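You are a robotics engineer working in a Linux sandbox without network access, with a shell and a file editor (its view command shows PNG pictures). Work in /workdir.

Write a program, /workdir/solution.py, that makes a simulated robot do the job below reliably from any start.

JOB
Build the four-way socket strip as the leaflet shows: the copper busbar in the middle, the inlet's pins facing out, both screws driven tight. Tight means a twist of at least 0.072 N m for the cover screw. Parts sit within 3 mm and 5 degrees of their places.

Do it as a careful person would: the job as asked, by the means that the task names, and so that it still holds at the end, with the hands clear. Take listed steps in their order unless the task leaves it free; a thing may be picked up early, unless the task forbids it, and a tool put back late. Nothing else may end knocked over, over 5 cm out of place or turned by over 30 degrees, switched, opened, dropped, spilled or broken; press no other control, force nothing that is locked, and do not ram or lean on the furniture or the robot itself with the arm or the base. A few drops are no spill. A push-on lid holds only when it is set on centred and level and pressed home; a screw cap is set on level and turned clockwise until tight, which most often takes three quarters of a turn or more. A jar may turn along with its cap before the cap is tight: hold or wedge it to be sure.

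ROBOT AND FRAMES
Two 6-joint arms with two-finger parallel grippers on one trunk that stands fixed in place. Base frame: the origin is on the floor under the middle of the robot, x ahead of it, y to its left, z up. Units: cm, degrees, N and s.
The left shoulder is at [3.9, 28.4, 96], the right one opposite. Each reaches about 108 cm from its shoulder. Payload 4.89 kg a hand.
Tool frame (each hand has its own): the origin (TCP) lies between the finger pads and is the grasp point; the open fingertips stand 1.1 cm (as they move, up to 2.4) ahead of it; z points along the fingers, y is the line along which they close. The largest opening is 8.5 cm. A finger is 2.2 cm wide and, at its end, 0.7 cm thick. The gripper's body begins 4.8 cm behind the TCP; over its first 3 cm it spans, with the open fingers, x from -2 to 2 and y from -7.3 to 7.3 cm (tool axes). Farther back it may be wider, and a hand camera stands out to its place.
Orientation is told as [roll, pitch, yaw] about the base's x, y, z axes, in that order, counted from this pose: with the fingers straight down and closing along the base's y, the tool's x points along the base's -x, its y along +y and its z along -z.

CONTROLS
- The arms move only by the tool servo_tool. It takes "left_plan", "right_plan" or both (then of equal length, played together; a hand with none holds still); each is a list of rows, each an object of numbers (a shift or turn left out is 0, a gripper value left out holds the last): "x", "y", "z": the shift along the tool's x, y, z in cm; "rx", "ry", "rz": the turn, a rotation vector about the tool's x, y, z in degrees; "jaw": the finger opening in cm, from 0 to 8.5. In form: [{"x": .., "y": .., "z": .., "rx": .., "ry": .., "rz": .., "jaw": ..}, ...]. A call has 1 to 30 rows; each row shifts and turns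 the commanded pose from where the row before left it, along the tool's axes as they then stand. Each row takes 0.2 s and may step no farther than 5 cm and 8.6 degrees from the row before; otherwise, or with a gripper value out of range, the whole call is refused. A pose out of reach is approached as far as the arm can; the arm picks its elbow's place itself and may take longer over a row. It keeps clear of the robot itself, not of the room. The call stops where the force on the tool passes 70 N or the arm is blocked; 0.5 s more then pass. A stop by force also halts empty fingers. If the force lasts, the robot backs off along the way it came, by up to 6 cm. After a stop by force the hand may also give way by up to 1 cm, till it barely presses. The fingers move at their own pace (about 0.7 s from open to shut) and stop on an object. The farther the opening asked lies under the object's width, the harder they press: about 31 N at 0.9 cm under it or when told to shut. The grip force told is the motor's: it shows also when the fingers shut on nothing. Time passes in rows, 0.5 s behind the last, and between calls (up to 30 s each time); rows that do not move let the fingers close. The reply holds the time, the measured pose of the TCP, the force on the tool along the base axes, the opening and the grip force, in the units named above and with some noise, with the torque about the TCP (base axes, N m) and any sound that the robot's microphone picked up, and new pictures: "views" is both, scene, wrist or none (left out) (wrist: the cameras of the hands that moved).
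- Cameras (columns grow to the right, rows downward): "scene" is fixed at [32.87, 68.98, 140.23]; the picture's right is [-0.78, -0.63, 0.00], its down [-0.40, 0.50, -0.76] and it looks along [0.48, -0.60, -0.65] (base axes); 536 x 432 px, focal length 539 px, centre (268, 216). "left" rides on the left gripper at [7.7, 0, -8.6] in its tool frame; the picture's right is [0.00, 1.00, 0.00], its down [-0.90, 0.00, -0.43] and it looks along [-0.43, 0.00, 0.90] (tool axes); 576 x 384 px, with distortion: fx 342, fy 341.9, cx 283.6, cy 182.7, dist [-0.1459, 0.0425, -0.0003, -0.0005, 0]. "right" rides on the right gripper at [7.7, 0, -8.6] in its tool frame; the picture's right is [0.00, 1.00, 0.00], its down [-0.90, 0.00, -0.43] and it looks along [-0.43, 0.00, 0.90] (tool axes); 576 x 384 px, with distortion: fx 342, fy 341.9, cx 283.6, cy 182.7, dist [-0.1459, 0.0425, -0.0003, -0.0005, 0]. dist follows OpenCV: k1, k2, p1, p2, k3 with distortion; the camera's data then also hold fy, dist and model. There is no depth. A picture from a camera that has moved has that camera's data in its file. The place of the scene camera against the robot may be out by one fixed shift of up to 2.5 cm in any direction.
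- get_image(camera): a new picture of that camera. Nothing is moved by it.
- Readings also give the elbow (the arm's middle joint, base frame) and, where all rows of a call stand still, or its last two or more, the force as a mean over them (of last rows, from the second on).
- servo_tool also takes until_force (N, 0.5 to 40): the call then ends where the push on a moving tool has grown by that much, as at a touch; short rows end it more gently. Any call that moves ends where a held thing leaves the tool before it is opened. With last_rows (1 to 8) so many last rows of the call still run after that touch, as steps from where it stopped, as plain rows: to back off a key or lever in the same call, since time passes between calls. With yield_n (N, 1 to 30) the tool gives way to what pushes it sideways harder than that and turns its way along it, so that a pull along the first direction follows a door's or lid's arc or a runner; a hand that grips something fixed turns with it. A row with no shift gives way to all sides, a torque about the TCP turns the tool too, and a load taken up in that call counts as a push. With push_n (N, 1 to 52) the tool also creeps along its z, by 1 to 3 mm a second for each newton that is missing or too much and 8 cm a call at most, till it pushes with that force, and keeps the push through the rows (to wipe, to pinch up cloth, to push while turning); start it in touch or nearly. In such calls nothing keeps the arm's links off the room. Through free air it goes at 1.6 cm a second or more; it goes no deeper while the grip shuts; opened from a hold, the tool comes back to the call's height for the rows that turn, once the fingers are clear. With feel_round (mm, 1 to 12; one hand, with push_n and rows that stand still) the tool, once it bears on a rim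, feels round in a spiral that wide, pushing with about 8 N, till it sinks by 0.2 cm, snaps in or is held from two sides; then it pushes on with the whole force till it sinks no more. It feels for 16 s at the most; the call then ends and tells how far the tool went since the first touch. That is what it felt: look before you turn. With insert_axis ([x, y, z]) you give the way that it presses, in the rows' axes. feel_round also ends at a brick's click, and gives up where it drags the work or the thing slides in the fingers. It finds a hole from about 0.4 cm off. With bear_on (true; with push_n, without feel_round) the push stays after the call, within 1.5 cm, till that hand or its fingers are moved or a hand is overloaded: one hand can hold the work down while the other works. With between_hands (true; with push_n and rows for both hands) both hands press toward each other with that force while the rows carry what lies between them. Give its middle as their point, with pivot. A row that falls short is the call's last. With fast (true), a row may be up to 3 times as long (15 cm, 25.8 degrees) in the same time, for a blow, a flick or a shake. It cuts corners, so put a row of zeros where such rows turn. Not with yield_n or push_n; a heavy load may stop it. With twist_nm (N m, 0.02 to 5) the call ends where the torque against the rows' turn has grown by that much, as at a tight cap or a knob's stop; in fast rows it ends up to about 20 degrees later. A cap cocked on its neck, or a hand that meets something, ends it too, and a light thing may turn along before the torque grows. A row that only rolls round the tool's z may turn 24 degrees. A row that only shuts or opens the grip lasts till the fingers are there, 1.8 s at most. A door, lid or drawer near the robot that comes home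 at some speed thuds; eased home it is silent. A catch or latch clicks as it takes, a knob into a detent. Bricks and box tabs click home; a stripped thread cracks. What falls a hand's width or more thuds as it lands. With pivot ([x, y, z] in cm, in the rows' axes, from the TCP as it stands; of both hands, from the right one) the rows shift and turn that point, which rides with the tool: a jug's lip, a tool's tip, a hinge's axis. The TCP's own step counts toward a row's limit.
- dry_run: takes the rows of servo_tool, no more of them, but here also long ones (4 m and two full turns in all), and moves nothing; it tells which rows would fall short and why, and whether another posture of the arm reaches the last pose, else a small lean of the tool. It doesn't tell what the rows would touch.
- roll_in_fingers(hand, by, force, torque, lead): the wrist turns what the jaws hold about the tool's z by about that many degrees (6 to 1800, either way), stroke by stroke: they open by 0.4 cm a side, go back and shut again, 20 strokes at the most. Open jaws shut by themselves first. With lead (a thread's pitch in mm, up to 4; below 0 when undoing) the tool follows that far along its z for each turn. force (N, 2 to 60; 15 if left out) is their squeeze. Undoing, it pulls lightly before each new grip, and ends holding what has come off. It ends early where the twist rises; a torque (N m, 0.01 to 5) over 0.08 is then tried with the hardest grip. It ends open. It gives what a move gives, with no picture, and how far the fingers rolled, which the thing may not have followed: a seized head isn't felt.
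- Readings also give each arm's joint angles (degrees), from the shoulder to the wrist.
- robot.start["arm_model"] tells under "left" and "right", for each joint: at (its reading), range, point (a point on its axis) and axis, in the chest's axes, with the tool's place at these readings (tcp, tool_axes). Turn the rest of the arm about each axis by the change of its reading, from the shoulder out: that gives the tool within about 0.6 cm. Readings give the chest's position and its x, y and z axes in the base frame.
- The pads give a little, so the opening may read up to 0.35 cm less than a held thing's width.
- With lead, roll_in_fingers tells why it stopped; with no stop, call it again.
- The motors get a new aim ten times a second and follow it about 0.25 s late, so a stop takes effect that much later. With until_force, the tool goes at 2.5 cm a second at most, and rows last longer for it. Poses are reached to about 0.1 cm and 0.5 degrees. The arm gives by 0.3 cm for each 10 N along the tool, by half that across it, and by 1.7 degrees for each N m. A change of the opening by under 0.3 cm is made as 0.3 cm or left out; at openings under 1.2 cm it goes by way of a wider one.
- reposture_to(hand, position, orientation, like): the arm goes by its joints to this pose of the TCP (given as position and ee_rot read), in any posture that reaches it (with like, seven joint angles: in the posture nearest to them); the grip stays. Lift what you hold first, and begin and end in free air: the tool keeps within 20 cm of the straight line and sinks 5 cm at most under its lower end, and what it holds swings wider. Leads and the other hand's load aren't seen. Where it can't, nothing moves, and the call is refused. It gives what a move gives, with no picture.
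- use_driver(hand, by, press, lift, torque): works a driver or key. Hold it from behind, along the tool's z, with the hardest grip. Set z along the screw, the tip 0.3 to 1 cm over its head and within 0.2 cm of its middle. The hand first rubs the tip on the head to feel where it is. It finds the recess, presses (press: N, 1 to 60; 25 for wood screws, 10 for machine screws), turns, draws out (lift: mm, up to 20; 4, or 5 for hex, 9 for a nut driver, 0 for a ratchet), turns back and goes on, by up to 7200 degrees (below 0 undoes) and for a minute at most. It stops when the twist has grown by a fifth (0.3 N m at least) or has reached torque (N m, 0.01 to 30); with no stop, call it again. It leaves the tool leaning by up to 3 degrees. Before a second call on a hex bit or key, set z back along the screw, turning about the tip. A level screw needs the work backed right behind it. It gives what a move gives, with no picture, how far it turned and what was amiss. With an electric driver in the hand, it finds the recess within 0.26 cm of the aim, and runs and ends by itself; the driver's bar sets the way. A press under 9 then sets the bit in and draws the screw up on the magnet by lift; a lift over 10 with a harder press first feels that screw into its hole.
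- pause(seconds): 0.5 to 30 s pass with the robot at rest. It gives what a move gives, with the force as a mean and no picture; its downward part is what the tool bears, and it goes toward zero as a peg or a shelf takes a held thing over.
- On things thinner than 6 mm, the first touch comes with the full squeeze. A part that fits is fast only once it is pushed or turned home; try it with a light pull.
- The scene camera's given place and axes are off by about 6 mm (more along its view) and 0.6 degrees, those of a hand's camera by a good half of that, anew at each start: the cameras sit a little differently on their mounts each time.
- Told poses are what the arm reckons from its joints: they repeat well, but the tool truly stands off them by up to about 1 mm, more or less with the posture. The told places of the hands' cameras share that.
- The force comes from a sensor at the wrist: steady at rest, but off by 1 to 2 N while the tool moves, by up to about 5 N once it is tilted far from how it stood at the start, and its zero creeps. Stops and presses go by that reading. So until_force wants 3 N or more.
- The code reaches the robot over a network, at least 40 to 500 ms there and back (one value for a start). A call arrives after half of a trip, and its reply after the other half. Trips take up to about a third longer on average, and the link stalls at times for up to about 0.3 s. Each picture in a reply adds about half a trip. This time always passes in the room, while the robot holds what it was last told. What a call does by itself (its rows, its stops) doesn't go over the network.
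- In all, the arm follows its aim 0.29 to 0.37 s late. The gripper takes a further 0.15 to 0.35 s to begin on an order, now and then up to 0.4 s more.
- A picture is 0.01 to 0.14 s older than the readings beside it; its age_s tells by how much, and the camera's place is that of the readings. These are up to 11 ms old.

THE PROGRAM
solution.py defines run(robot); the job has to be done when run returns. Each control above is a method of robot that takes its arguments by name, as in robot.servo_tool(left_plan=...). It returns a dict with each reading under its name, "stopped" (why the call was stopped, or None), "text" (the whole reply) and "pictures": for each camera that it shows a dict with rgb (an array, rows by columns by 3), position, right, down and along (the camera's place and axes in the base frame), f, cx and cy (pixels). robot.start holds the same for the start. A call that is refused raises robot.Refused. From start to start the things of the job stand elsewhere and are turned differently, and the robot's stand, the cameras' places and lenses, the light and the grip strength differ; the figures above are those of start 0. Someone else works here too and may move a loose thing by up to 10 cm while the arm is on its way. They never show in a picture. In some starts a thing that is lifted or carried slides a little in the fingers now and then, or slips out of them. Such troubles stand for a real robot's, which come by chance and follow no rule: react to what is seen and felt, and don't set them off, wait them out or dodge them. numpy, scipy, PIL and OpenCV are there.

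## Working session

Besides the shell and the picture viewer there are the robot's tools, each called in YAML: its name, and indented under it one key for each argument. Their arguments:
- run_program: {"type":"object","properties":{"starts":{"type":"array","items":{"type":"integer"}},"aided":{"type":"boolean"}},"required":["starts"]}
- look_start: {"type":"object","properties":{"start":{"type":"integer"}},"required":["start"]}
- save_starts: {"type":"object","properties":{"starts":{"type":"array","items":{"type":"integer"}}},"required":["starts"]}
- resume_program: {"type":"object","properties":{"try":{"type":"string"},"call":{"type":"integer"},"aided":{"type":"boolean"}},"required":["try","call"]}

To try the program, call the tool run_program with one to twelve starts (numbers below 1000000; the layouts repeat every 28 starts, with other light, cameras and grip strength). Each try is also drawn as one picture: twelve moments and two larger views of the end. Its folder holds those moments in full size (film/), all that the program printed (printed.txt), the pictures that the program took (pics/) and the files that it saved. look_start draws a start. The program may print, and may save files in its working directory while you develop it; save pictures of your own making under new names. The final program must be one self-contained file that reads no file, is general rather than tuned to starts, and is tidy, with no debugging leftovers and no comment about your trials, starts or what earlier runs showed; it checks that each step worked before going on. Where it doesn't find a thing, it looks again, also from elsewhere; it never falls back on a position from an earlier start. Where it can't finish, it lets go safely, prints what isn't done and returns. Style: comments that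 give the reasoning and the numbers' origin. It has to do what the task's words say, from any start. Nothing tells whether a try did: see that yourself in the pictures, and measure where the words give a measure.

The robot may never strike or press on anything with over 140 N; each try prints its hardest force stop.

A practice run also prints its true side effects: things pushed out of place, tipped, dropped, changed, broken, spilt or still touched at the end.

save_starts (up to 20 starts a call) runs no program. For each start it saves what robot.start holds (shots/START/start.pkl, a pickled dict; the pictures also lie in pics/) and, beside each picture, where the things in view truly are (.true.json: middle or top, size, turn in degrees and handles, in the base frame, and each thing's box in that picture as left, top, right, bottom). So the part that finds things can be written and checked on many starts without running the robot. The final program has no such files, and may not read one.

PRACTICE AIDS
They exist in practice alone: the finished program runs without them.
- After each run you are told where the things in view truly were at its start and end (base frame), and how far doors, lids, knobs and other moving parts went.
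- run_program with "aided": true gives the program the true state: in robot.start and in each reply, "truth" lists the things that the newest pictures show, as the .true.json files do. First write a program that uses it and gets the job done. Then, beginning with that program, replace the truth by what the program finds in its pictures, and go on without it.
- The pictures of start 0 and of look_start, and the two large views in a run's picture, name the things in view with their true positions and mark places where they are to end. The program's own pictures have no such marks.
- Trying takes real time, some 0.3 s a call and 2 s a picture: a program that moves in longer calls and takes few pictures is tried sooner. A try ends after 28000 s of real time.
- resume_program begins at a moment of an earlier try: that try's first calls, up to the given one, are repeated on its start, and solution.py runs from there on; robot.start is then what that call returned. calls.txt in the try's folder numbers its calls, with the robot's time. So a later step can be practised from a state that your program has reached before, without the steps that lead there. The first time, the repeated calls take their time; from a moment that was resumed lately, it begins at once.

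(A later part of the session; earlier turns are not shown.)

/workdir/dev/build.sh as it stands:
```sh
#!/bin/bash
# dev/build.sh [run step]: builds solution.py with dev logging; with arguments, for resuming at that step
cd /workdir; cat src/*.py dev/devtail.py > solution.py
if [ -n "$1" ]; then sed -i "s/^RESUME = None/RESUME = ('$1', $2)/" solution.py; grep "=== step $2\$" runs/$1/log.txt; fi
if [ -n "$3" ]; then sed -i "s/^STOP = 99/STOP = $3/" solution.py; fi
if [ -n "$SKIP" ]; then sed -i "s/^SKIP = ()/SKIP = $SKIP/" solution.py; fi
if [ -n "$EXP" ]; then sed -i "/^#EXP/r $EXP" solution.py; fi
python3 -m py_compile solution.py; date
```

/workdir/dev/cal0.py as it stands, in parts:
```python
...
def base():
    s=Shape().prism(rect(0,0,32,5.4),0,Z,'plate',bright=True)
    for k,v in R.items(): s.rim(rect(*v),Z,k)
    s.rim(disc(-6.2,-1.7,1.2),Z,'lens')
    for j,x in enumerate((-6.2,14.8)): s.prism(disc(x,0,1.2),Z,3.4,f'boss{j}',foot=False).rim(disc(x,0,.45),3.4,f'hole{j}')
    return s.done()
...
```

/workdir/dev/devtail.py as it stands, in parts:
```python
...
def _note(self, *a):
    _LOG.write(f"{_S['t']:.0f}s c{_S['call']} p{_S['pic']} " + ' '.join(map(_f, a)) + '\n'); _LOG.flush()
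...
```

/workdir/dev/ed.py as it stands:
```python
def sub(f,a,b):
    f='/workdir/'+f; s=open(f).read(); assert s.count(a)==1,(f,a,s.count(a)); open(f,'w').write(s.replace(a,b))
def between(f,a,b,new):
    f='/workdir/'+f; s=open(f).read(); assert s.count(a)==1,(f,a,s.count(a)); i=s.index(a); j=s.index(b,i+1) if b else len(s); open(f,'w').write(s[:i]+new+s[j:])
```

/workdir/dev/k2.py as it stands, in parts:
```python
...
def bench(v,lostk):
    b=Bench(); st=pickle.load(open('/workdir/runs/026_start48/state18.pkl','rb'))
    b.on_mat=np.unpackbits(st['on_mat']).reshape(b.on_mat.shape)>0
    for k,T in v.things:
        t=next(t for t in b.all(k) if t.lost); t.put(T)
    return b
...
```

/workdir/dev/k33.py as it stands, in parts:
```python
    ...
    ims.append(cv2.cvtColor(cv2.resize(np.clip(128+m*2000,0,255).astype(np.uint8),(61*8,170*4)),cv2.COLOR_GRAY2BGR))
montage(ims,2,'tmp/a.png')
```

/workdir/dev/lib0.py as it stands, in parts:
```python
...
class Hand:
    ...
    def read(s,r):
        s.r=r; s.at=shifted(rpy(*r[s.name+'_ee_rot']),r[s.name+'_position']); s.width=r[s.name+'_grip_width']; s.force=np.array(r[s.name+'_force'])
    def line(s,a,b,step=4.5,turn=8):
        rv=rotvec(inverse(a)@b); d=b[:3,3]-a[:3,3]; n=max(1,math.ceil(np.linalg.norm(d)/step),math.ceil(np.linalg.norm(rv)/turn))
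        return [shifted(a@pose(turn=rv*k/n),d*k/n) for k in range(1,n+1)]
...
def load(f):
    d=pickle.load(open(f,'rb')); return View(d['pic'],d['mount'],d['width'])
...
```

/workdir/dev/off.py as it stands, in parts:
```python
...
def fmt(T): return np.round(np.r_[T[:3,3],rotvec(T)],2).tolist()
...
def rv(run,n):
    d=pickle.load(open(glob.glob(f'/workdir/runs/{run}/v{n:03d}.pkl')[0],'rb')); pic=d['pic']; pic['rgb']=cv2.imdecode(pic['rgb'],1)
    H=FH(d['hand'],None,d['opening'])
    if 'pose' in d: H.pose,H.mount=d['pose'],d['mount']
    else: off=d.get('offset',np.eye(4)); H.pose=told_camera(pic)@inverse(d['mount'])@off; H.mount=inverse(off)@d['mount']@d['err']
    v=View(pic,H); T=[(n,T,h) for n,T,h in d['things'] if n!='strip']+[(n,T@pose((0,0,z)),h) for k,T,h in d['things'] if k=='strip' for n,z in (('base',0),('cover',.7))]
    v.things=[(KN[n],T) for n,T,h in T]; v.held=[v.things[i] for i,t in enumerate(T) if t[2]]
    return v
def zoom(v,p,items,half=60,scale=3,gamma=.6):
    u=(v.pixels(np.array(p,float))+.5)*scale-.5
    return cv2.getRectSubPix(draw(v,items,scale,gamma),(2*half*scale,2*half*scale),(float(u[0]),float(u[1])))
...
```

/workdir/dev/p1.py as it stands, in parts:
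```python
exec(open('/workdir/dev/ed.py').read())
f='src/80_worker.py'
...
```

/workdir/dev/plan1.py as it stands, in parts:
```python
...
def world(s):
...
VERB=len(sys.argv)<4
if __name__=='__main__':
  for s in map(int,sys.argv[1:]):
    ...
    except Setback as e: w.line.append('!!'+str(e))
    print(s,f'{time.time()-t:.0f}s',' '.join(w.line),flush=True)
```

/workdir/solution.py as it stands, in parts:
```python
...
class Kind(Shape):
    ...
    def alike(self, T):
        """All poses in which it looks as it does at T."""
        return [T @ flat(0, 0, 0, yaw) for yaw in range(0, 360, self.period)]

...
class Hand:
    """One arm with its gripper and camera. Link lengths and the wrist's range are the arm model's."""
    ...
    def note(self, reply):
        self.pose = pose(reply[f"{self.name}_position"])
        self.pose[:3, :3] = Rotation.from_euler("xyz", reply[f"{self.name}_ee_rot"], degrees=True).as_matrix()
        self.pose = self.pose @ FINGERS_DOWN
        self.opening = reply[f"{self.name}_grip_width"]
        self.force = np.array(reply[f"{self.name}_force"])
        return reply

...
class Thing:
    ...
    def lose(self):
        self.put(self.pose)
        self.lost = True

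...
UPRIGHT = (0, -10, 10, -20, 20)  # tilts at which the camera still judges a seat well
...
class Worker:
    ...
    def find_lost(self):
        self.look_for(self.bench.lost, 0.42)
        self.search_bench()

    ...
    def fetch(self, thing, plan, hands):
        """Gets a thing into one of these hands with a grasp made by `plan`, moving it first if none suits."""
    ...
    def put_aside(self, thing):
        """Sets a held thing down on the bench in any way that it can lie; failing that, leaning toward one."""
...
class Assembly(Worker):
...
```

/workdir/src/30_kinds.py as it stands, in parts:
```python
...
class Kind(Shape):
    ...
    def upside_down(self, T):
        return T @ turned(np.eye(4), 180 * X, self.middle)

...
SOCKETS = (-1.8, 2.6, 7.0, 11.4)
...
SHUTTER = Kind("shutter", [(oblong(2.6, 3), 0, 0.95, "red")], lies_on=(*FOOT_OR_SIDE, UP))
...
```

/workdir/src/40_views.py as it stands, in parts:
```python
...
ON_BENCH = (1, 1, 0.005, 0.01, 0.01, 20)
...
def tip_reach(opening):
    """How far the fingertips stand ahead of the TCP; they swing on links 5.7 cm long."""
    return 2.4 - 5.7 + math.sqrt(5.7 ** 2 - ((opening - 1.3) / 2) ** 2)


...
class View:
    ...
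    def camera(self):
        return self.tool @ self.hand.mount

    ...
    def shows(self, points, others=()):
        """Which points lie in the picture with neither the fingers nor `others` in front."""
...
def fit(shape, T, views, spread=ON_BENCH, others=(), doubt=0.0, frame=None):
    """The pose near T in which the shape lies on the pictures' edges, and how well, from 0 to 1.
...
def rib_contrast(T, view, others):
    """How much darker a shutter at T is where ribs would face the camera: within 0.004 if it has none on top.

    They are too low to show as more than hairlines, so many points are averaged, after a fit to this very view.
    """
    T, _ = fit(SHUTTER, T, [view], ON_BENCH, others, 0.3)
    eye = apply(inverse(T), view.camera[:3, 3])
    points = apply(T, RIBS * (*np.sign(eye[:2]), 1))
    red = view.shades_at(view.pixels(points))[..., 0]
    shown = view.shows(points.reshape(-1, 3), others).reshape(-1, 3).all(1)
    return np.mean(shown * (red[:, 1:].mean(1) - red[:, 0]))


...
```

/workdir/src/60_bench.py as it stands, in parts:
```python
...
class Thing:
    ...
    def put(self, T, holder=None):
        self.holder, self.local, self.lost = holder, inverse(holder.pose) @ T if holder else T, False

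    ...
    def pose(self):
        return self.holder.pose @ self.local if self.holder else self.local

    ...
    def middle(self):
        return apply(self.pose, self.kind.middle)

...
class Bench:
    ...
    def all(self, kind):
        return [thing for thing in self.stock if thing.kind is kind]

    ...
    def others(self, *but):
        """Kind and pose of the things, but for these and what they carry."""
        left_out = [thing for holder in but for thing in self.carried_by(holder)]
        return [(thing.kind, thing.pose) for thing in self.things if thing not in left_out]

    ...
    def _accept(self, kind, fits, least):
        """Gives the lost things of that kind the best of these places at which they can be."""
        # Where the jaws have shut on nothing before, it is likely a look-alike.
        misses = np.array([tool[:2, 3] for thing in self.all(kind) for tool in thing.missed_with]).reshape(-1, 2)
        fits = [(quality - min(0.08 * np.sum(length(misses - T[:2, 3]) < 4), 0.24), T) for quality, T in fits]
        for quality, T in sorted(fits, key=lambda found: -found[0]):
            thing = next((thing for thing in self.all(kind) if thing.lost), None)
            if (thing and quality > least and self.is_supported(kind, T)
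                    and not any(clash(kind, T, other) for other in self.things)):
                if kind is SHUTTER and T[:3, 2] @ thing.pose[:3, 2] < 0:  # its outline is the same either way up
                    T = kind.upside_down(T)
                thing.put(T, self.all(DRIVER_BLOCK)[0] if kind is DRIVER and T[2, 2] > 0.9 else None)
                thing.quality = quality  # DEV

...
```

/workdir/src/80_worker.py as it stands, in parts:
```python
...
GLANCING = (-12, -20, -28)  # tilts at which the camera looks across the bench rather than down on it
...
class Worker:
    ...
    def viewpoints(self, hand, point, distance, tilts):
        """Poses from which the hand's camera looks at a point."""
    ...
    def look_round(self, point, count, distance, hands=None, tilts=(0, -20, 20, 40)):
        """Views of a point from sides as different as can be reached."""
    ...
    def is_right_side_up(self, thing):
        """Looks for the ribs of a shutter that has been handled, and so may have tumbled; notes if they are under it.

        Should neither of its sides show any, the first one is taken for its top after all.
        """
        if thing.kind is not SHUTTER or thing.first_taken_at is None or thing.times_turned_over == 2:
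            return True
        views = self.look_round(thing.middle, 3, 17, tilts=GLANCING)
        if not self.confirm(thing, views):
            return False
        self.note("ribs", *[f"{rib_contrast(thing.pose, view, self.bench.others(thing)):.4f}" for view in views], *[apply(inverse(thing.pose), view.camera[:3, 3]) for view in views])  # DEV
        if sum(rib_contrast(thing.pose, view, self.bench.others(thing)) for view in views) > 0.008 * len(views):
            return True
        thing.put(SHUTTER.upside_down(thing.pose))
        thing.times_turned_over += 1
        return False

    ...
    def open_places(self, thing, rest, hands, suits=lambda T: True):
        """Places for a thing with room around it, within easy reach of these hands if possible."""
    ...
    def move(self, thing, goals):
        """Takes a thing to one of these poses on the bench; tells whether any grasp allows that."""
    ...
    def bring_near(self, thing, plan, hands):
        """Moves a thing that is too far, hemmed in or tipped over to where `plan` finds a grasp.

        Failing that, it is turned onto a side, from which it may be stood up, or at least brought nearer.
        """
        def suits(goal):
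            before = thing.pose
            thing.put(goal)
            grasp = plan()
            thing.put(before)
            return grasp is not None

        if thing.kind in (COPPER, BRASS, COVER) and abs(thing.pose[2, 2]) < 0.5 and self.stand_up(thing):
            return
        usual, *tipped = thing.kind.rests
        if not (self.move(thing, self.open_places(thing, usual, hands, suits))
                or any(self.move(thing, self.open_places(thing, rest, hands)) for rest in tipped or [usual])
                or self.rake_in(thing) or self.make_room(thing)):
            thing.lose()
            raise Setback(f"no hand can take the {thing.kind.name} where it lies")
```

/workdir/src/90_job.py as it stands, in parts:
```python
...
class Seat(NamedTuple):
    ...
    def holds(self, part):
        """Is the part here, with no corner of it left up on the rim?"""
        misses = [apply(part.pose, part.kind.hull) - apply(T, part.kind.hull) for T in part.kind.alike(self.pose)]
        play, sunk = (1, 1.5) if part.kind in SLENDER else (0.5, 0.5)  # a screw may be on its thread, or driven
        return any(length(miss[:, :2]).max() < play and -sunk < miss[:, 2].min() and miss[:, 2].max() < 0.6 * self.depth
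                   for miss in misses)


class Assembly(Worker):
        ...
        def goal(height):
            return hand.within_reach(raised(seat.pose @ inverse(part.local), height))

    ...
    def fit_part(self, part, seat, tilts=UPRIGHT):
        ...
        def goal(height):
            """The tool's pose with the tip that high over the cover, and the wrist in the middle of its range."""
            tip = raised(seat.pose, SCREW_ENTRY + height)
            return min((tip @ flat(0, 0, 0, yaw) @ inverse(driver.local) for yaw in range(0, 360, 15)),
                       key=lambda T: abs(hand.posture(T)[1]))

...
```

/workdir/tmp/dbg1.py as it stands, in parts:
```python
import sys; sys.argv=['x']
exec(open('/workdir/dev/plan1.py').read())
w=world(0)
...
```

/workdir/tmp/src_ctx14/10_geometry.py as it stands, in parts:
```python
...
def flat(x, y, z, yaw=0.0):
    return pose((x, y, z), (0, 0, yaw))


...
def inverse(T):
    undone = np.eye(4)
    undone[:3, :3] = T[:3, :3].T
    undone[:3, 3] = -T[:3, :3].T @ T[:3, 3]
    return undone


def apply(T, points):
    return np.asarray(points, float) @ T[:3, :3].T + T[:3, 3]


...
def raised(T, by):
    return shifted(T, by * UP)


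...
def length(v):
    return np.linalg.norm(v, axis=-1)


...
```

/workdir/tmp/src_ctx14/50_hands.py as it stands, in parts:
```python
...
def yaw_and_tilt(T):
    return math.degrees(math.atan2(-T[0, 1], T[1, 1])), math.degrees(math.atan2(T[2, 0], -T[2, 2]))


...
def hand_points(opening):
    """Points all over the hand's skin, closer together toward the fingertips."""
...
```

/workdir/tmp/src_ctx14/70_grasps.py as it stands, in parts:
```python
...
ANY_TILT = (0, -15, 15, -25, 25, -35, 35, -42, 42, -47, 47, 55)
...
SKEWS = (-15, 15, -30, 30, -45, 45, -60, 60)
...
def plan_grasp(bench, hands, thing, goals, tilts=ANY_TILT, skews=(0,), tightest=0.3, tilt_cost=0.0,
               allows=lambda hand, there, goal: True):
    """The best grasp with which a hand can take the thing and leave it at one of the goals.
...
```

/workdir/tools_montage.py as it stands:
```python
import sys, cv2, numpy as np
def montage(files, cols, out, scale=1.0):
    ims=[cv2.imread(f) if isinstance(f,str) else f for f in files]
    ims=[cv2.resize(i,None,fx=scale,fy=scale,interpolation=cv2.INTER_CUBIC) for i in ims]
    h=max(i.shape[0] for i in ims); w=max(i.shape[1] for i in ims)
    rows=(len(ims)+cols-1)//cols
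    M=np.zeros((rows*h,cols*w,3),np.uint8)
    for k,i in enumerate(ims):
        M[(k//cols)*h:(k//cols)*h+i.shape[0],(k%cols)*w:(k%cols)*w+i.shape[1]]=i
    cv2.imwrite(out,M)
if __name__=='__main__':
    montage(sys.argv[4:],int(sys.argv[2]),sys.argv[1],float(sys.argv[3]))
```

```bash
cd /workdir && export OMP_NUM_THREADS=1 OPENBLAS_NUM_THREADS=1 && python3 - <<'P'
exec(open('dev/ed.py').read())
sub('src/40_views.py','view.shows(points.reshape(-1, 3), others)','view.shows(points.reshape(-1, 3), [(SHUTTER, T), *others])')
P
cat > dev/k34.py <<'P'
exec(open('/workdir/dev/off.py').read())
import collections
D=sum((pickle.load(open(f'/workdir/tmp/ribs{k}.pkl','rb')) for k in (0,1)),[])
todo=sorted({(d[0],d[1]) for d in D if length(d[2][:2])/d[2][2]>.7})
R=collections.defaultdict(list); true=RIBS.copy()
for run,n in todo:
    v=rv(run,n)
    for i,(k,T) in enumerate(v.things):
        eye=apply(inverse(T),v.camera[:3,3])-(0,0,.95); oth=[o for j,o in enumerate(v.things) if j!=i]
        if k is not SHUTTER or T[2,2]<.95 or length(eye)>24 or length(eye[:2])/eye[2]<.7: continue
        if not v.shows(apply(T,[(x,y,.97) for x in (-1,1) for y in (-1.5,0,1.5)]),oth).all() or fit(SHUTTER,T,[v],ON_BENCH,oth,.3)[1]<.5: continue
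        RIBS=true; a=rib_contrast(T,v,oth); RIBS=true*(-1,-1,1); b=rib_contrast(T,v,oth)
        R[run].append((a,b,length(eye),T[2,3]))
A=np.vstack(list(R.values())); print(len(A),'ribs',(1000*np.percentile(A[:,0],(0,1,5,25,50,95))).round(),'null',(1000*np.percentile(A[:,1],(0,1,5,50,95,99,100))).round(1))
for r,a in R.items():
    a=np.array(a); print(r,len(a),'mean %.0f min %.0f | null mean %.1f max %.1f | d %.0f'%(1000*a[:,0].mean(),1000*a[:,0].min(),1000*a[:,1].mean(),1000*a[:,1].max(),a[:,2].mean()))
P
cat > dev/k35.py <<'P'
exec(open('/workdir/dev/plan1.py').read().split("if __name__")[0])
VERB=False
for s in map(int,sys.argv[1:]):
    out=[]; t=time.time()
    for k in range(4):
        w=world(s); w.search_bench=lambda:None; sh=w.bench.all(SHUTTER)[k]; sh.put(SHUTTER.upside_down(sh.pose)); at=sh.middle.round()
        def up(thing):
            for d in 17+np.arange(0,30,5):
                n=max(len([*w.viewpoints(h,thing.middle,d,GLANCING)]) for h in w.hands)
                if n>=6: break
            w.line.append(f'd{d}n{n}'); return True
        w.is_right_side_up=up
        seat=Seat(w.base,pose((SOCKETS[k],0,2.4)),.3)
        try: w.fit_part(sh,seat)
        except Setback as e: w.line.append('!!'+str(e))
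        out.append(f'{at[:2].astype(int).tolist()} '+''.join(w.line).replace('shr:',''))
    print(s,f'{time.time()-t:.0f}s',' | '.join(out),flush=True)
P
(timeout 550 python3 dev/k34.py > tmp/k34.txt 2>&1 &) ; timeout 500 python3 dev/k35.py 0 1 2 3 4 5 6 7 8 9 18; cat tmp/k34.txt
```

```text
353 ribs [-0.  2. 14. 22. 30. 53.] null [-6.1 -5.1 -3.1  0.   3.3  4.8  6. ]
041_start57 17 mean 36 min 18 | null mean 0.6 max 4.7 | d 21
041_start58 11 mean 26 min 13 | null mean 0.5 max 4.6 | d 21
041_start60 10 mean 26 min 2 | null mean 0.6 max 6.0 | d 21
041_start63 30 mean 23 min 1 | null mean -0.3 max 4.4 | d 21
041_start64 6 mean 26 min 14 | null mean 1.3 max 2.6 | d 21
041_start66 9 mean 41 min 20 | null mean -0.0 max 0.8 | d 20
041_start69 10 mean 30 min 18 | null mean -0.0 max 3.5 | d 21
041_start72 12 mean 32 min 12 | null mean 0.2 max 3.4 | d 22
041_start79 16 mean 37 min 16 | null mean -0.6 max 1.2 | d 22
041_start82 12 mean 38 min 22 | null mean 0.2 max 2.7 | d 21
051_start36 6 mean 27 min 17 | null mean 1.0 max 2.2 | d 21
051_start38 6 mean 10 min -0 | null mean -0.4 max 3.2 | d 21
051_start39 1 mean 24 min 24 | null mean 1.2 max 1.2 | d 22
051_start42 20 mean 27 min 10 | null mean 0.0 max 2.9 | d 22
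051_start47 14 mean 36 min 15 | null mean 0.3 max 3.1 | d 22
051_start54 1 mean 61 min 61 | null mean 2.8 max 2.8 | d 17
051_start55 13 mean 27 min 12 | null mean -0.2 max 4.1 | d 20
051_start56 11 mean 31 min 17 | null mean -0.6 max 2.2 | d 22
051_start62 14 mean 40 min 16 | null mean 0.7 max 4.7 | d 22
051_start73 19 mean 29 min 16 | null mean 0.3 max 4.8 | d 21
051_start76 17 mean 30 min 18 | null mean 0.0 max 2.4 | d 21
058_start100 10 mean 31 min 18 | null mean 0.6 max 1.8 | d 22
058_start111 18 mean 33 min 11 | null mean 0.1 max 3.1 | d 20
058_start54 10 mean 35 min 24 | null mean 0.9 max 5.2 | d 21
058_start81 5 mean 22 min 14 | null mean 0.1 max 2.1 | d 21
058_start84 7 mean 35 min 25 | null mean 0.6 max 4.8 | d 22
058_start85 9 mean 33 min 18 | null mean -0.2 max 1.4 | d 21
058_start86 2 mean 27 min 19 | null mean 1.0 max 2.0 | d 23
058_start89 13 mean 37 min 17 | null mean -1.1 max 5.9 | d 20
058_start91 18 mean 32 min 15 | null mean -0.7 max 2.4 | d 21
058_start93 1 mean 23 min 23 | null mean 2.0 max 2.0 | d 23
058_start99 5 mean 35 min 19 | null mean -0.8 max 0.9 | d 21
```

```bash
cd /workdir && export OMP_NUM_THREADS=1 OPENBLAS_NUM_THREADS=1 && cat > dev/k36.py <<'P'
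exec(open('/workdir/dev/off.py').read())
D=sum((pickle.load(open(f'/workdir/tmp/ribs{k}.pkl','rb')) for k in (0,1)),[])
ims=[]
for run,n in sorted({(d[0],d[1]) for d in D if length(d[2][:2])/d[2][2]>.7 and d[0] in ('051_start38','041_start60','041_start63')}):
    v=rv(run,n)
    for i,(k,T) in enumerate(v.things):
        eye=apply(inverse(T),v.camera[:3,3])-(0,0,.95); oth=[o for j,o in enumerate(v.things) if j!=i]
        if k is not SHUTTER or T[2,2]<.95 or length(eye)>24 or length(eye[:2])/eye[2]<.7: continue
        if not v.shows(apply(T,[(x,y,.97) for x in (-1,1) for y in (-1.5,0,1.5)]),oth).all(): continue
        a=rib_contrast(T,v,oth)
        if a<.012 or run=='051_start38':
            print(run,n,round(a,4),fmt(T),eye); im=zoom(v,apply(T,(0,0,.95)),[],40,4,.8); cv2.putText(im,f'{run[-2:]} {n} {a:.3f}',(4,20),0,.6,(255,255,255),1); ims.append(im)
montage(ims[:15],5,'tmp/a.png')
P
python3 dev/k36.py; grep -n -i "setback\|left the tool" runs/051_start38/log.txt runs/041_start60/log.txt runs/041_start63/log.txt | cut -c1-200 | head -30
cat > dev/k37.py <<'P'
exec(open('/workdir/dev/plan1.py').read().split("if __name__")[0])
w=world(0); sh=w.bench.all(SHUTTER)[0]; sh.put(SHUTTER.upside_down(sh.pose)); print(sh.middle)
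for rest in SHUTTER.rests:
    t=time.time(); pl=w.open_places(sh,rest,w.hands); print(fmt(rest),len(pl),round(time.time()-t,1),flush=True)
    for sk in ((0,),SKEWS):
        t=time.time(); g=plan_grasp(w.bench,w.hands,sh,pl,ANY_TILT,sk); print('  ',len(holds(sh,ANY_TILT,sk)),g and (yaw_and_tilt(sh.pose@g.tool),yaw_and_tilt(g.goal@inverse(g.held))),round(time.time()-t,1),flush=True)
        if g: break
P
timeout 300 python3 dev/k37.py
```

```text
041_start60 105 0.0075 [71.94, -24.72, 76.41, 0.01, -0.01, 89.07] [-2.42 15.22 15.51]
041_start60 105 0.0021 [71.87, -29.11, 76.41, 0.01, -0.01, 89.07] [ 1.98 15.22 15.51]
041_start63 107 0.0015 [77.16, -11.79, 76.38, 0.0, 0.0, -90.66] [ -1.75 -16.03  17.38]
041_start63 125 0.0065 [77.05, -20.57, 76.38, 0.0, -0.0, 89.36] [ 2.17 15.02 13.26]
051_start38 101 0.0132 [69.61, -8.8, 76.4, -0.0, 0.0, 89.52] [ 9.38  8.61 17.33]
051_start38 108 -0.0003 [69.47, -13.21, 76.4, -0.0, 0.0, 89.27] [13.11  4.73 17.6 ]
051_start38 121 0.0016 [69.44, -13.2, 76.4, -0.0, 0.01, 89.57] [-10.45   6.77  15.87]
051_start38 127 0.0206 [69.54, -4.4, 76.4, -0.01, -0.0, -90.41] [13.18 -6.25 15.52]
051_start38 128 0.002 [69.48, -13.2, 76.4, -0.0, 0.01, 89.59] [-11.29  -5.73  15.56]
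051_start38 128 0.0198 [69.51, -8.8, 76.4, -0.0, 0.01, 89.59] [-15.69  -5.73  15.56]
runs/051_start38/log.txt:8:169s c51 p21    >> stopped in row 10 (left hand): the held thing left the tool; the commanded pose is now the measured one
runs/051_start38/log.txt:9:169s c51 p21 SETBACK stopped in row 10 (left hand): the held thing left the tool; the commanded pose is now the measured one
runs/051_start38/log.txt:112:806s c284 p81    >> stopped in row 10 (right hand): the held thing left the tool; the commanded pose is now the measured one
runs/051_start38/log.txt:113:806s c284 p81 SETBACK stopped in row 10 (right hand): the held thing left the tool; the commanded pose is now the measured one
runs/051_start38/log.txt:144:974s c352 p98    >> stopped in row 8 (right hand): the held thing left the tool; the commanded pose is now the measured one
runs/051_start38/log.txt:145:974s c352 p98 SETBACK stopped in row 8 (right hand): the held thing left the tool; the commanded pose is now the measured one
runs/041_start63/log.txt:182:1194s c398 p105    >> stopped in row 20 (right hand): the held thing left the tool; the commanded pose is now the measured one
runs/041_start63/log.txt:183:1194s c398 p105 SETBACK stopped in row 20 (right hand): the held thing left the tool; the commanded pose is now the measured one
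[104.99 -25.44  74.47]
[0.0, 0.0, 0.0, 0.0, 0.0, 0.0] 24 0.1
   560 None 0.1
   2400 None 0.5
[-0.48, 0.0, 1.3, 0.0, 90.0, 0.0] 24 0.1
   560 None 0.1
   2400 ((56.00337740221324, -34.99999999999999), (120.00000000000001, 54.99997130096551)) 0.4
[0.0, -0.48, 1.5, -90.0, -0.0, -0.0] 24 0.1
   560 None 0.1
   2400 ((56.003377402197906, -34.99999999999999), (120.00000000000001, 55.0000044903519)) 0.5
[0.0, 0.0, 0.95, 180.0, 0.0, 0.0] 24 0.1
   560 None 0.1
   2400 ((-123.99662259778678, 34.99999999999999), (-119.99999999999999, 35.00002869903449)) 0.3
```

View /workdir/tmp/a.png

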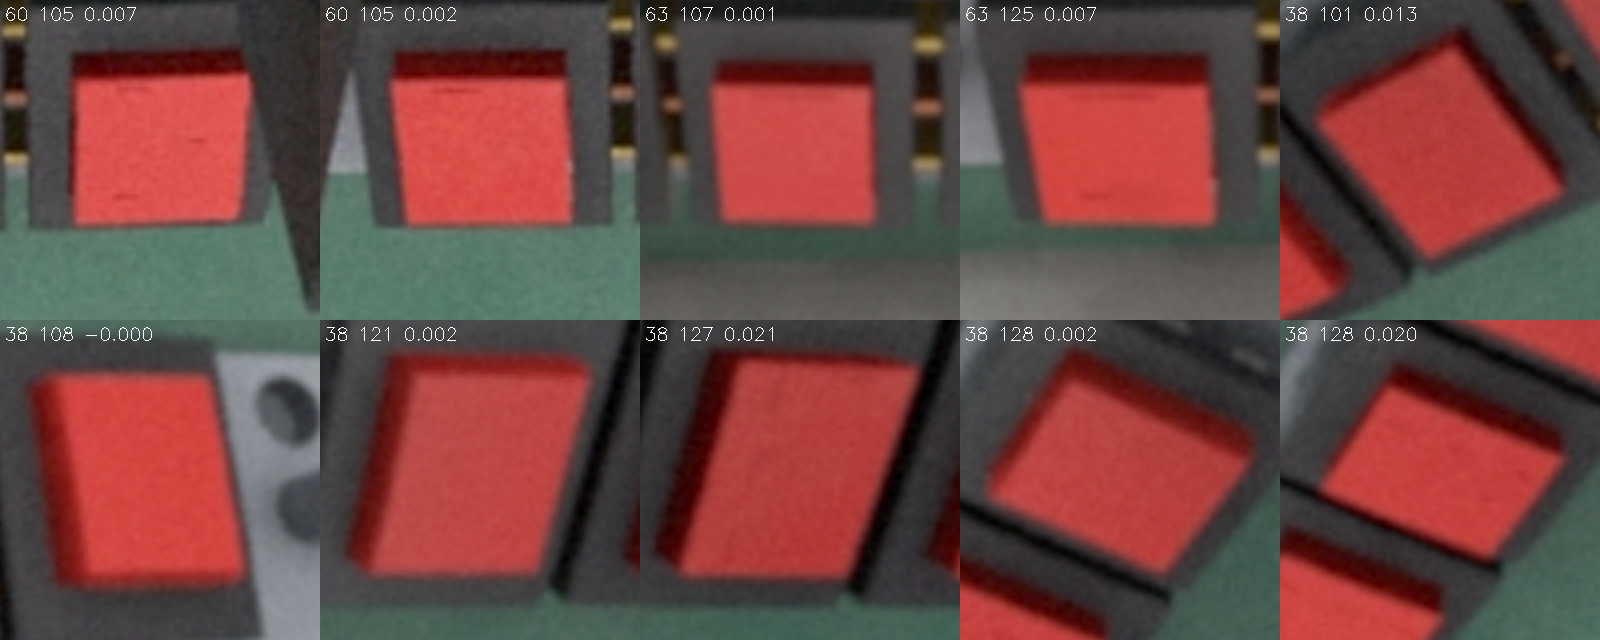

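```bash
cd /workdir && export OMP_NUM_THREADS=1 OPENBLAS_NUM_THREADS=1 && sed -n 105,125p runs/051_start38/log.txt | cut -c1-170; timeout 100 python3 -X faulthandler -c "
import faulthandler,sys; faulthandler.dump_traceback_later(60,exit=True); sys.argv=['x','0']; exec(open('dev/k35.py').read())" 2>&1 | tail -20
```

```text
761s c267 p77 touch gap -0.05 [0.02 0.04 0.05 | 0.1 -0.2 0.3] [1.1, -0.4, 1.6]
782s c275 p80 confirm base 0.51 [0.01 -0.10 -0.00 | -0.0 0.0 0.3] 0.51 0.50
782s c275 p80 inspect insert 0.67 [-0.07 -0.00 -0.07 | 0.4 0.8 -0.6] True 0.67 0.67
782s c275 p80 === step 8
782s c275 p80 plan shutter right tool[0.0, -0.0, 2.77] open 5.0 goal[69.5, -13.2, 79.2] yt[-91.0, 0.0]
793s c278 p81 confirm shutter 0.65 [-0.02 -0.10 0.00 | -0.0 -0.0 0.6] 0.65 0.56
801s c282 p81 gripped shutter 3.00 3.00 [0.02 -0.00 0.04 | -0.4 0.2 -0.1]
806s c284 p81    >> stopped in row 10 (right hand): the held thing left the tool; the commanded pose is now the measured one
806s c284 p81 SETBACK stopped in row 10 (right hand): the held thing left the tool; the commanded pose is now the measured one
824s c292 p84 looked for shutter 0.42 ('0.60', '[69.11 -22.07 75.04 | -0.6 -5.0 108.5]') []
824s c292 p84 plan shutter right tool[0.09, -0.16, 2.9] open 5.0 goal[69.5, -13.1, 79.3] yt[89.0, 2.0]
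830s c294 p85 confirm shutter 0.67 [0.04 0.01 -0.00 | -0.0 0.0 -0.4] 0.67 0.67
839s c298 p85 gripped shutter 3.00 3.00 [0.03 0.04 0.03 | -0.2 -0.1 0.1]
845s c301 p86 held shutter 0.62 [0.00 -0.01 0.00 | -0.0 0.0 0.0]
845s c301 p86 confirm base 0.61 [-0.02 0.00 -0.00 | -0.0 0.0 0.1] 0.61 0.60
850s c304 p87 held shutter 0.67 [-0.00 0.04 0.01 | 0.0 0.0 -0.0]
850s c304 p87 confirm base 0.65 [0.03 0.04 -0.00 | 0.0 0.0 0.2] 0.64 0.65
858s c308 p87 settled [0.02 0.02 -0.04 | -0.1 0.1 0.1]
863s c309 p87 touch gap -0.07 [0.01 0.03 0.07 | 0.1 -0.1 0.1] [0.0, 0.3, 1.3]
882s c317 p90 confirm base 0.50 [-0.03 -0.01 -0.00 | -0.0 0.0 -0.1] 0.50 0.50
882s c317 p90 inspect shutter 0.64 [0.06 0.00 -0.07 | 2.5 -4.4 0.9] True 0.64 0.64
Timeout (0:01:00)!
Thread 0x00007fd7270f1780 (most recent call first):
  File "/workdir/src/10_geometry.py", line 57 in apply
  File "/workdir/src/60_bench.py", line 88 in admit
  File "/workdir/src/70_grasps.py", line 89 in <genexpr>
  File "/workdir/src/70_grasps.py", line 88 in room
  File "/workdir/src/70_grasps.py", line 107 in plan_grasp
  File "/workdir/src/80_worker.py", line 247 in move
  File "/workdir/src/80_worker.py", line 389 in bring_near
  File "/workdir/src/80_worker.py", line 182 in fetch
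  File "/workdir/src/90_job.py", line 224 in fit_part
  File "<string>", line 14 in <module>
  File "<string>", line 2 in <module>
```

```bash
cd /workdir && export OMP_NUM_THREADS=1 OPENBLAS_NUM_THREADS=1 && cat > dev/k37.py <<'P'
exec(open('/workdir/dev/plan1.py').read().split("if __name__")[0])
w=world(0); sh=w.bench.all(SHUTTER)[1]; P0=flat(*sh.middle[:2],74,20); print(sh.middle)
def show(g): 
    if not g: return None
    tip=apply(inverse(g.held),[0,0,tip_reach(g.width)])
    return np.round([*yaw_and_tilt(sh.pose@g.tool),*yaw_and_tilt(g.goal@inverse(g.held))]).tolist(),'tip',tip.round(2),'low',apply(g.goal@inverse(g.held),hand_points(3.0))[:,2].min().round(2)
for a,b in ((3,1),(3,2),(1,0),(2,0)):
    sh.put(P0@SHUTTER.rests[a])
    t=time.time(); pl=w.open_places(sh,SHUTTER.rests[b],w.hands)
    t=time.time(); g=plan_grasp(w.bench,w.hands,sh,pl,ANY_TILT,(0,)); print(a,b,len(holds(sh,ANY_TILT,(0,))),show(g),round(time.time()-t,1),flush=True)
P
timeout 300 python3 dev/k37.py
```

```text
[62.63  7.93 74.47]
3 1 560 ([-160.0, -35.0, -180.0, 55.0], 'tip', array([-0.28, -0.  ,  0.07]), 'low', np.float64(74.12)) 0.8
3 2 560 ([-70.0, -35.0, -90.0, 55.0], 'tip', array([0.  , 0.21, 0.07]), 'low', np.float64(74.41)) 0.8
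1 0 896 None 3.5
2 0 880 None 5.1
```

```bash
cd /workdir && export OMP_NUM_THREADS=1 OPENBLAS_NUM_THREADS=1 && python3 - <<'P'
exec(open('dev/ed.py').read())
sub('src/80_worker.py','''        if not (self.move(thing, self.open_places(thing, usual, hands, suits))
''','''        # A shutter is so thin that, laid down from its side, it is still in the air as the fingertips meet the mat.
        short = 0.7 if thing.kind is SHUTTER and abs(thing.pose[2, 2]) < 0.5 else 0
        if not (self.move(thing, [raised(T, short) for T in self.open_places(thing, usual, hands, suits)])
''')
sub('src/60_bench.py','''                if kind is SHUTTER and T[:3, 2] @ thing.pose[:3, 2] < 0:  # its outline is the same either way up
                    T = kind.upside_down(T)
''','''                # A shutter's outline is the same either way up, so it is taken to lie as before, or else upright.
                if kind is SHUTTER and T[:3, 2] @ (thing.pose[:3, 2] + 0.5 * UP) < 0:
                    T = kind.upside_down(T)
''')
sub('src/80_worker.py','thing.times_turned_over == 2','thing.times_turned_over == 4')
sub('src/80_worker.py','''        Should neither of its sides show any, the first one is taken for its top after all.
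''','''        Should neither of its sides ever show any, the first one is taken for its top after all.
''')
sub('src/80_worker.py','self.look_round(thing.middle, 3, 17, tilts=GLANCING)','self.look_round(thing.middle, 4, 17, tilts=GLANCING)')
sub('src/80_worker.py','''        if sum(rib_contrast(thing.pose, view, self.bench.others(thing)) for view in views) > 0.008 * len(views):''',
'''        if sum(rib_contrast(thing.pose, view, self.bench.others(thing)) for view in views) >= 0.007 * len(views):''')
sub('src/40_views.py','''would face the camera: within 0.004 if it has none on top.''','''would face the camera: about 0.03 with them, and 0 ± 0.003 without.'''.replace(' ± 0.003',''))
sub('dev/k35.py','n>=6','n>=8')
sub('dev/k35.py',"w.search_bench=lambda:None;","w.search_bench=lambda:None; w.look_for=lambda ts,l:[t.put(raised(t.pose,74-apply(t.pose,t.kind.hull)[:,2].min())) for t in ts];")
P
(timeout 400 python3 dev/k35.py 0 2 4 6 8 10 12 14 16 18 20 22 24 26 > tmp/k35a.txt 2>&1 &); timeout 400 python3 dev/k35.py 1 3 5 7 9 11 13 15 17 19 21 23 25 27 > tmp/k35b.txt 2>&1; sleep 3; cat tmp/k35a.txt tmp/k35b.txt
```

```text
0 38s [105, -25] (r-35s30>40)(r-35>1)d17n22 | [63, 8] (l-35>0)(r-35>0)d17n32 | [77, -22] (l-35>14)(r42>1)d17n21 | [68, -42] (r-35>24)(r-35>0)d17n21
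2 45s [68, 4] (r-35>0)(l-35>0)d17n32 | [70, -10] (l-35>0)(r-35>0)d17n30 | [82, -36] (r-35>35)(r-35>14)d17n30 | [68, -48] (r-35>45)(r-35>0)d17n33
4 44s [95, -42] (r-35>49)(l-35>1)d17n33 | [59, -18] (r-35>5)(r-35>0)d17n31 | [64, -10] (l-35>1)(r-35>0)d17n32 | [63, -36] (r-35>32)(l-35>2)d17n33
6 38s [71, -32] (l-35>18)(l-35>1)d17n30 | [70, -20] (r-35>7)(r-35>0)d17n30 | [81, -22] (l-35>15)(r-35>0)d17n30 | [74, 11] (l-35>5)(l-35>0)d17n30
8 35s [85, -23] (r-35>18)(r-35>0)d17n30 | [65, -18] (r-35>5)(r-35>0)d17n30 | [66, -32] (r-35>20)(r-35>0)d17n30 | [71, -44] (r-35>31)(r-35>0)d17n30
10 35s [75, -49] (r-35>45)(r-35>0)d17n29 | [67, -33] (r-35>31)(r-35>0)d17n29 | [67, -47] (r-35>44)(l-35>1)d17n28 | [83, -32] (r-35>29)(r-35>0)d17n29
12 38s [69, -15] (l-35>1)(r-35>1)d17n20 | [80, -43] (r-35>31)(r-35>0)d17n19 | [74, -33] (r-35>19)(r-35>0)d17n19 | [80, -34] (r-35>23)(r-35>11)d17n17
14 42s [69, -36] (l-35>38)(r-35>1)d17n33 | [62, -21] (r-35>1)(r-35>23)d17n33 | [69, -18] (r-35>2)(l-35>19)d17n33 | [76, -28] (r-35>31)(l-35>1)d17n33
16 40s [62, -26] (l-35>7)(r-35>0)d17n32 | [68, -25] (r-35>8)(r-35>0)d17n32 | [73, -41] (r-35>24)(l-35>0)d17n32 | [69, -32] (r-35>14)(l-35>0)d17n32
18 36s [64, -9] (r-35>0)(r-35>0)d17n32 | [75, -42] (r-35>26)(r-35>0)d17n32 | [96, -32] (r-35>33)(r-35>1)d17n30 | [65, -38] (r-35>20)(r-35>0)d17n32
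1 43s [66, -37] (l-35>40)(l-35>1)d17n33 | [76, -36] (r-35>40)(l-35>1)d17n30 | [73, -28] (r-35>32)(l-35>1)d17n30 | [63, -32] (r-35>35)(r-35>1)d17n33
3 38s [67, -63] (r-35>44)(r-35>0)d17n32 | [62, -37] (r-35>18)(r-35>0)d17n32 | [101, -37] (r-35s30>40)(l-35>3)d17n30 | [68, -30] (r-35>13)(r-35>0)d17n32
5 43s [64, -39] (r-35>26)(r-35>2)d17n32 | [63, -33] (r-35>22)(l-35>0)d17n32 | [78, -33] (r-35>24)(r-35>3)d17n32 | [72, -32] (l-35>22)(l-35>1)d17n32
7 36s [73, -47] (r-35>33)(r-35>0)d17n30 | [72, -55] (r-35>41)(r-35>0)d17n30 | [72, -34] (r-35>21)(r-35>0)d17n30 | [82, -41] (r-35>31)(r-35>0)d17n30
9 33s [99, -30] (r-35s15>36)(r-35>0)d17n31 | [59, -19] (r-35>3)(r-35>1)d17n32 | [63, -37] (r-35>21)(r-35>0)d17n31 | [80, -29] (r-35>20)(r-35>0)d17n31
11 37s [107, -25] (r-35>48)(r-35>1)d17n26 | [73, -32] (r-35>28)(l-35>1)d17n25 | [60, 4] (r-35>4)(r-35>1)d17n33 | [64, -53] (r-35>47)(l-35>1)d17n25
13 35s [78, -41] (r-35>27)(r-35>0)d17n31 | [78, -28] (r-35>18)(r-35>0)d17n31 | [61, -49] (r-35>29)(r-35>0)d17n31 | [64, -31] (r42>11)(r42>2)d17n31
15 39s [78, -36] (r-35>23)(r-35>0)d17n32 | [70, -26] (r-35>10)(r-35>0)d17n32 | [61, -4] (r-35>8)(r-35>1)d17n33 | [66, -3] (r-35>1)(l-35>1)d17n33
17 35s [76, -48] (r-35>35)(r-35>0)d17n30 | [69, -24] (r-35>10)(l-35>0)d17n30 | [85, -38] (r-35>29)(l-35>0)d17n30 | [69, -41] (r-35>27)(r-35>0)d17n30
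19 40s [61, -18] (r-35>2)(l-35>1)d17n32 | [67, -33] (r-35>27)(r-35>1)d17n31 | [84, -48] (r-35>46)(r-35>1)d17n31 | [59, -31] (r-35>24)(r-35>0)d17n30
```

```bash
cd /workdir && cat > dev/e26.py <<'P'
_hn2 = Hand.note; _LAST = {}
def _hnote2(self, r):
    for t in r.get('truth') or ():
        if 'shutter' in t['name']:
            k = (tuple(np.round(t['centre'])), round(t['tilt'] / 10))
            if k not in _LAST: _LAST[k] = 1; _note(None, 'TRUE shutter', t['centre'], 'tilt', t['tilt'])
    return _hn2(self, r)
Hand.note = _hnote2
def _xsteps(self):
    self._all = list(self.bench.stock)
    def flip(sh):
        done = []
        def f():
            if not done:
                done.append(1); self.note('=== flip', sh.pose); sh.put(SHUTTER.upside_down(sh.pose))
            goals = SHUTTER.alike(self.base.pose @ pose((SOCKETS[1], 0, 2.4)))
            self.fetch(sh, lambda: plan_grasp(self.bench, self.hands, sh, goals, UPRIGHT, tightest=0), self.hands)
            self.put_aside(sh); sh.lose(); self.find_lost()
            self.note('=== done', sh.pose, sh.times_turned_over); print('turned over', sh.times_turned_over, np.round(sh.middle, 1))
        return f
    return [('survey', self.survey)] + [('flip', flip(sh)) for sh in self.bench.all(SHUTTER)[1:3]]
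Assembly.steps = _xsteps
P
EXP=dev/e26.py dev/build.sh
```

```text
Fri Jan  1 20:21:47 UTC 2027
```

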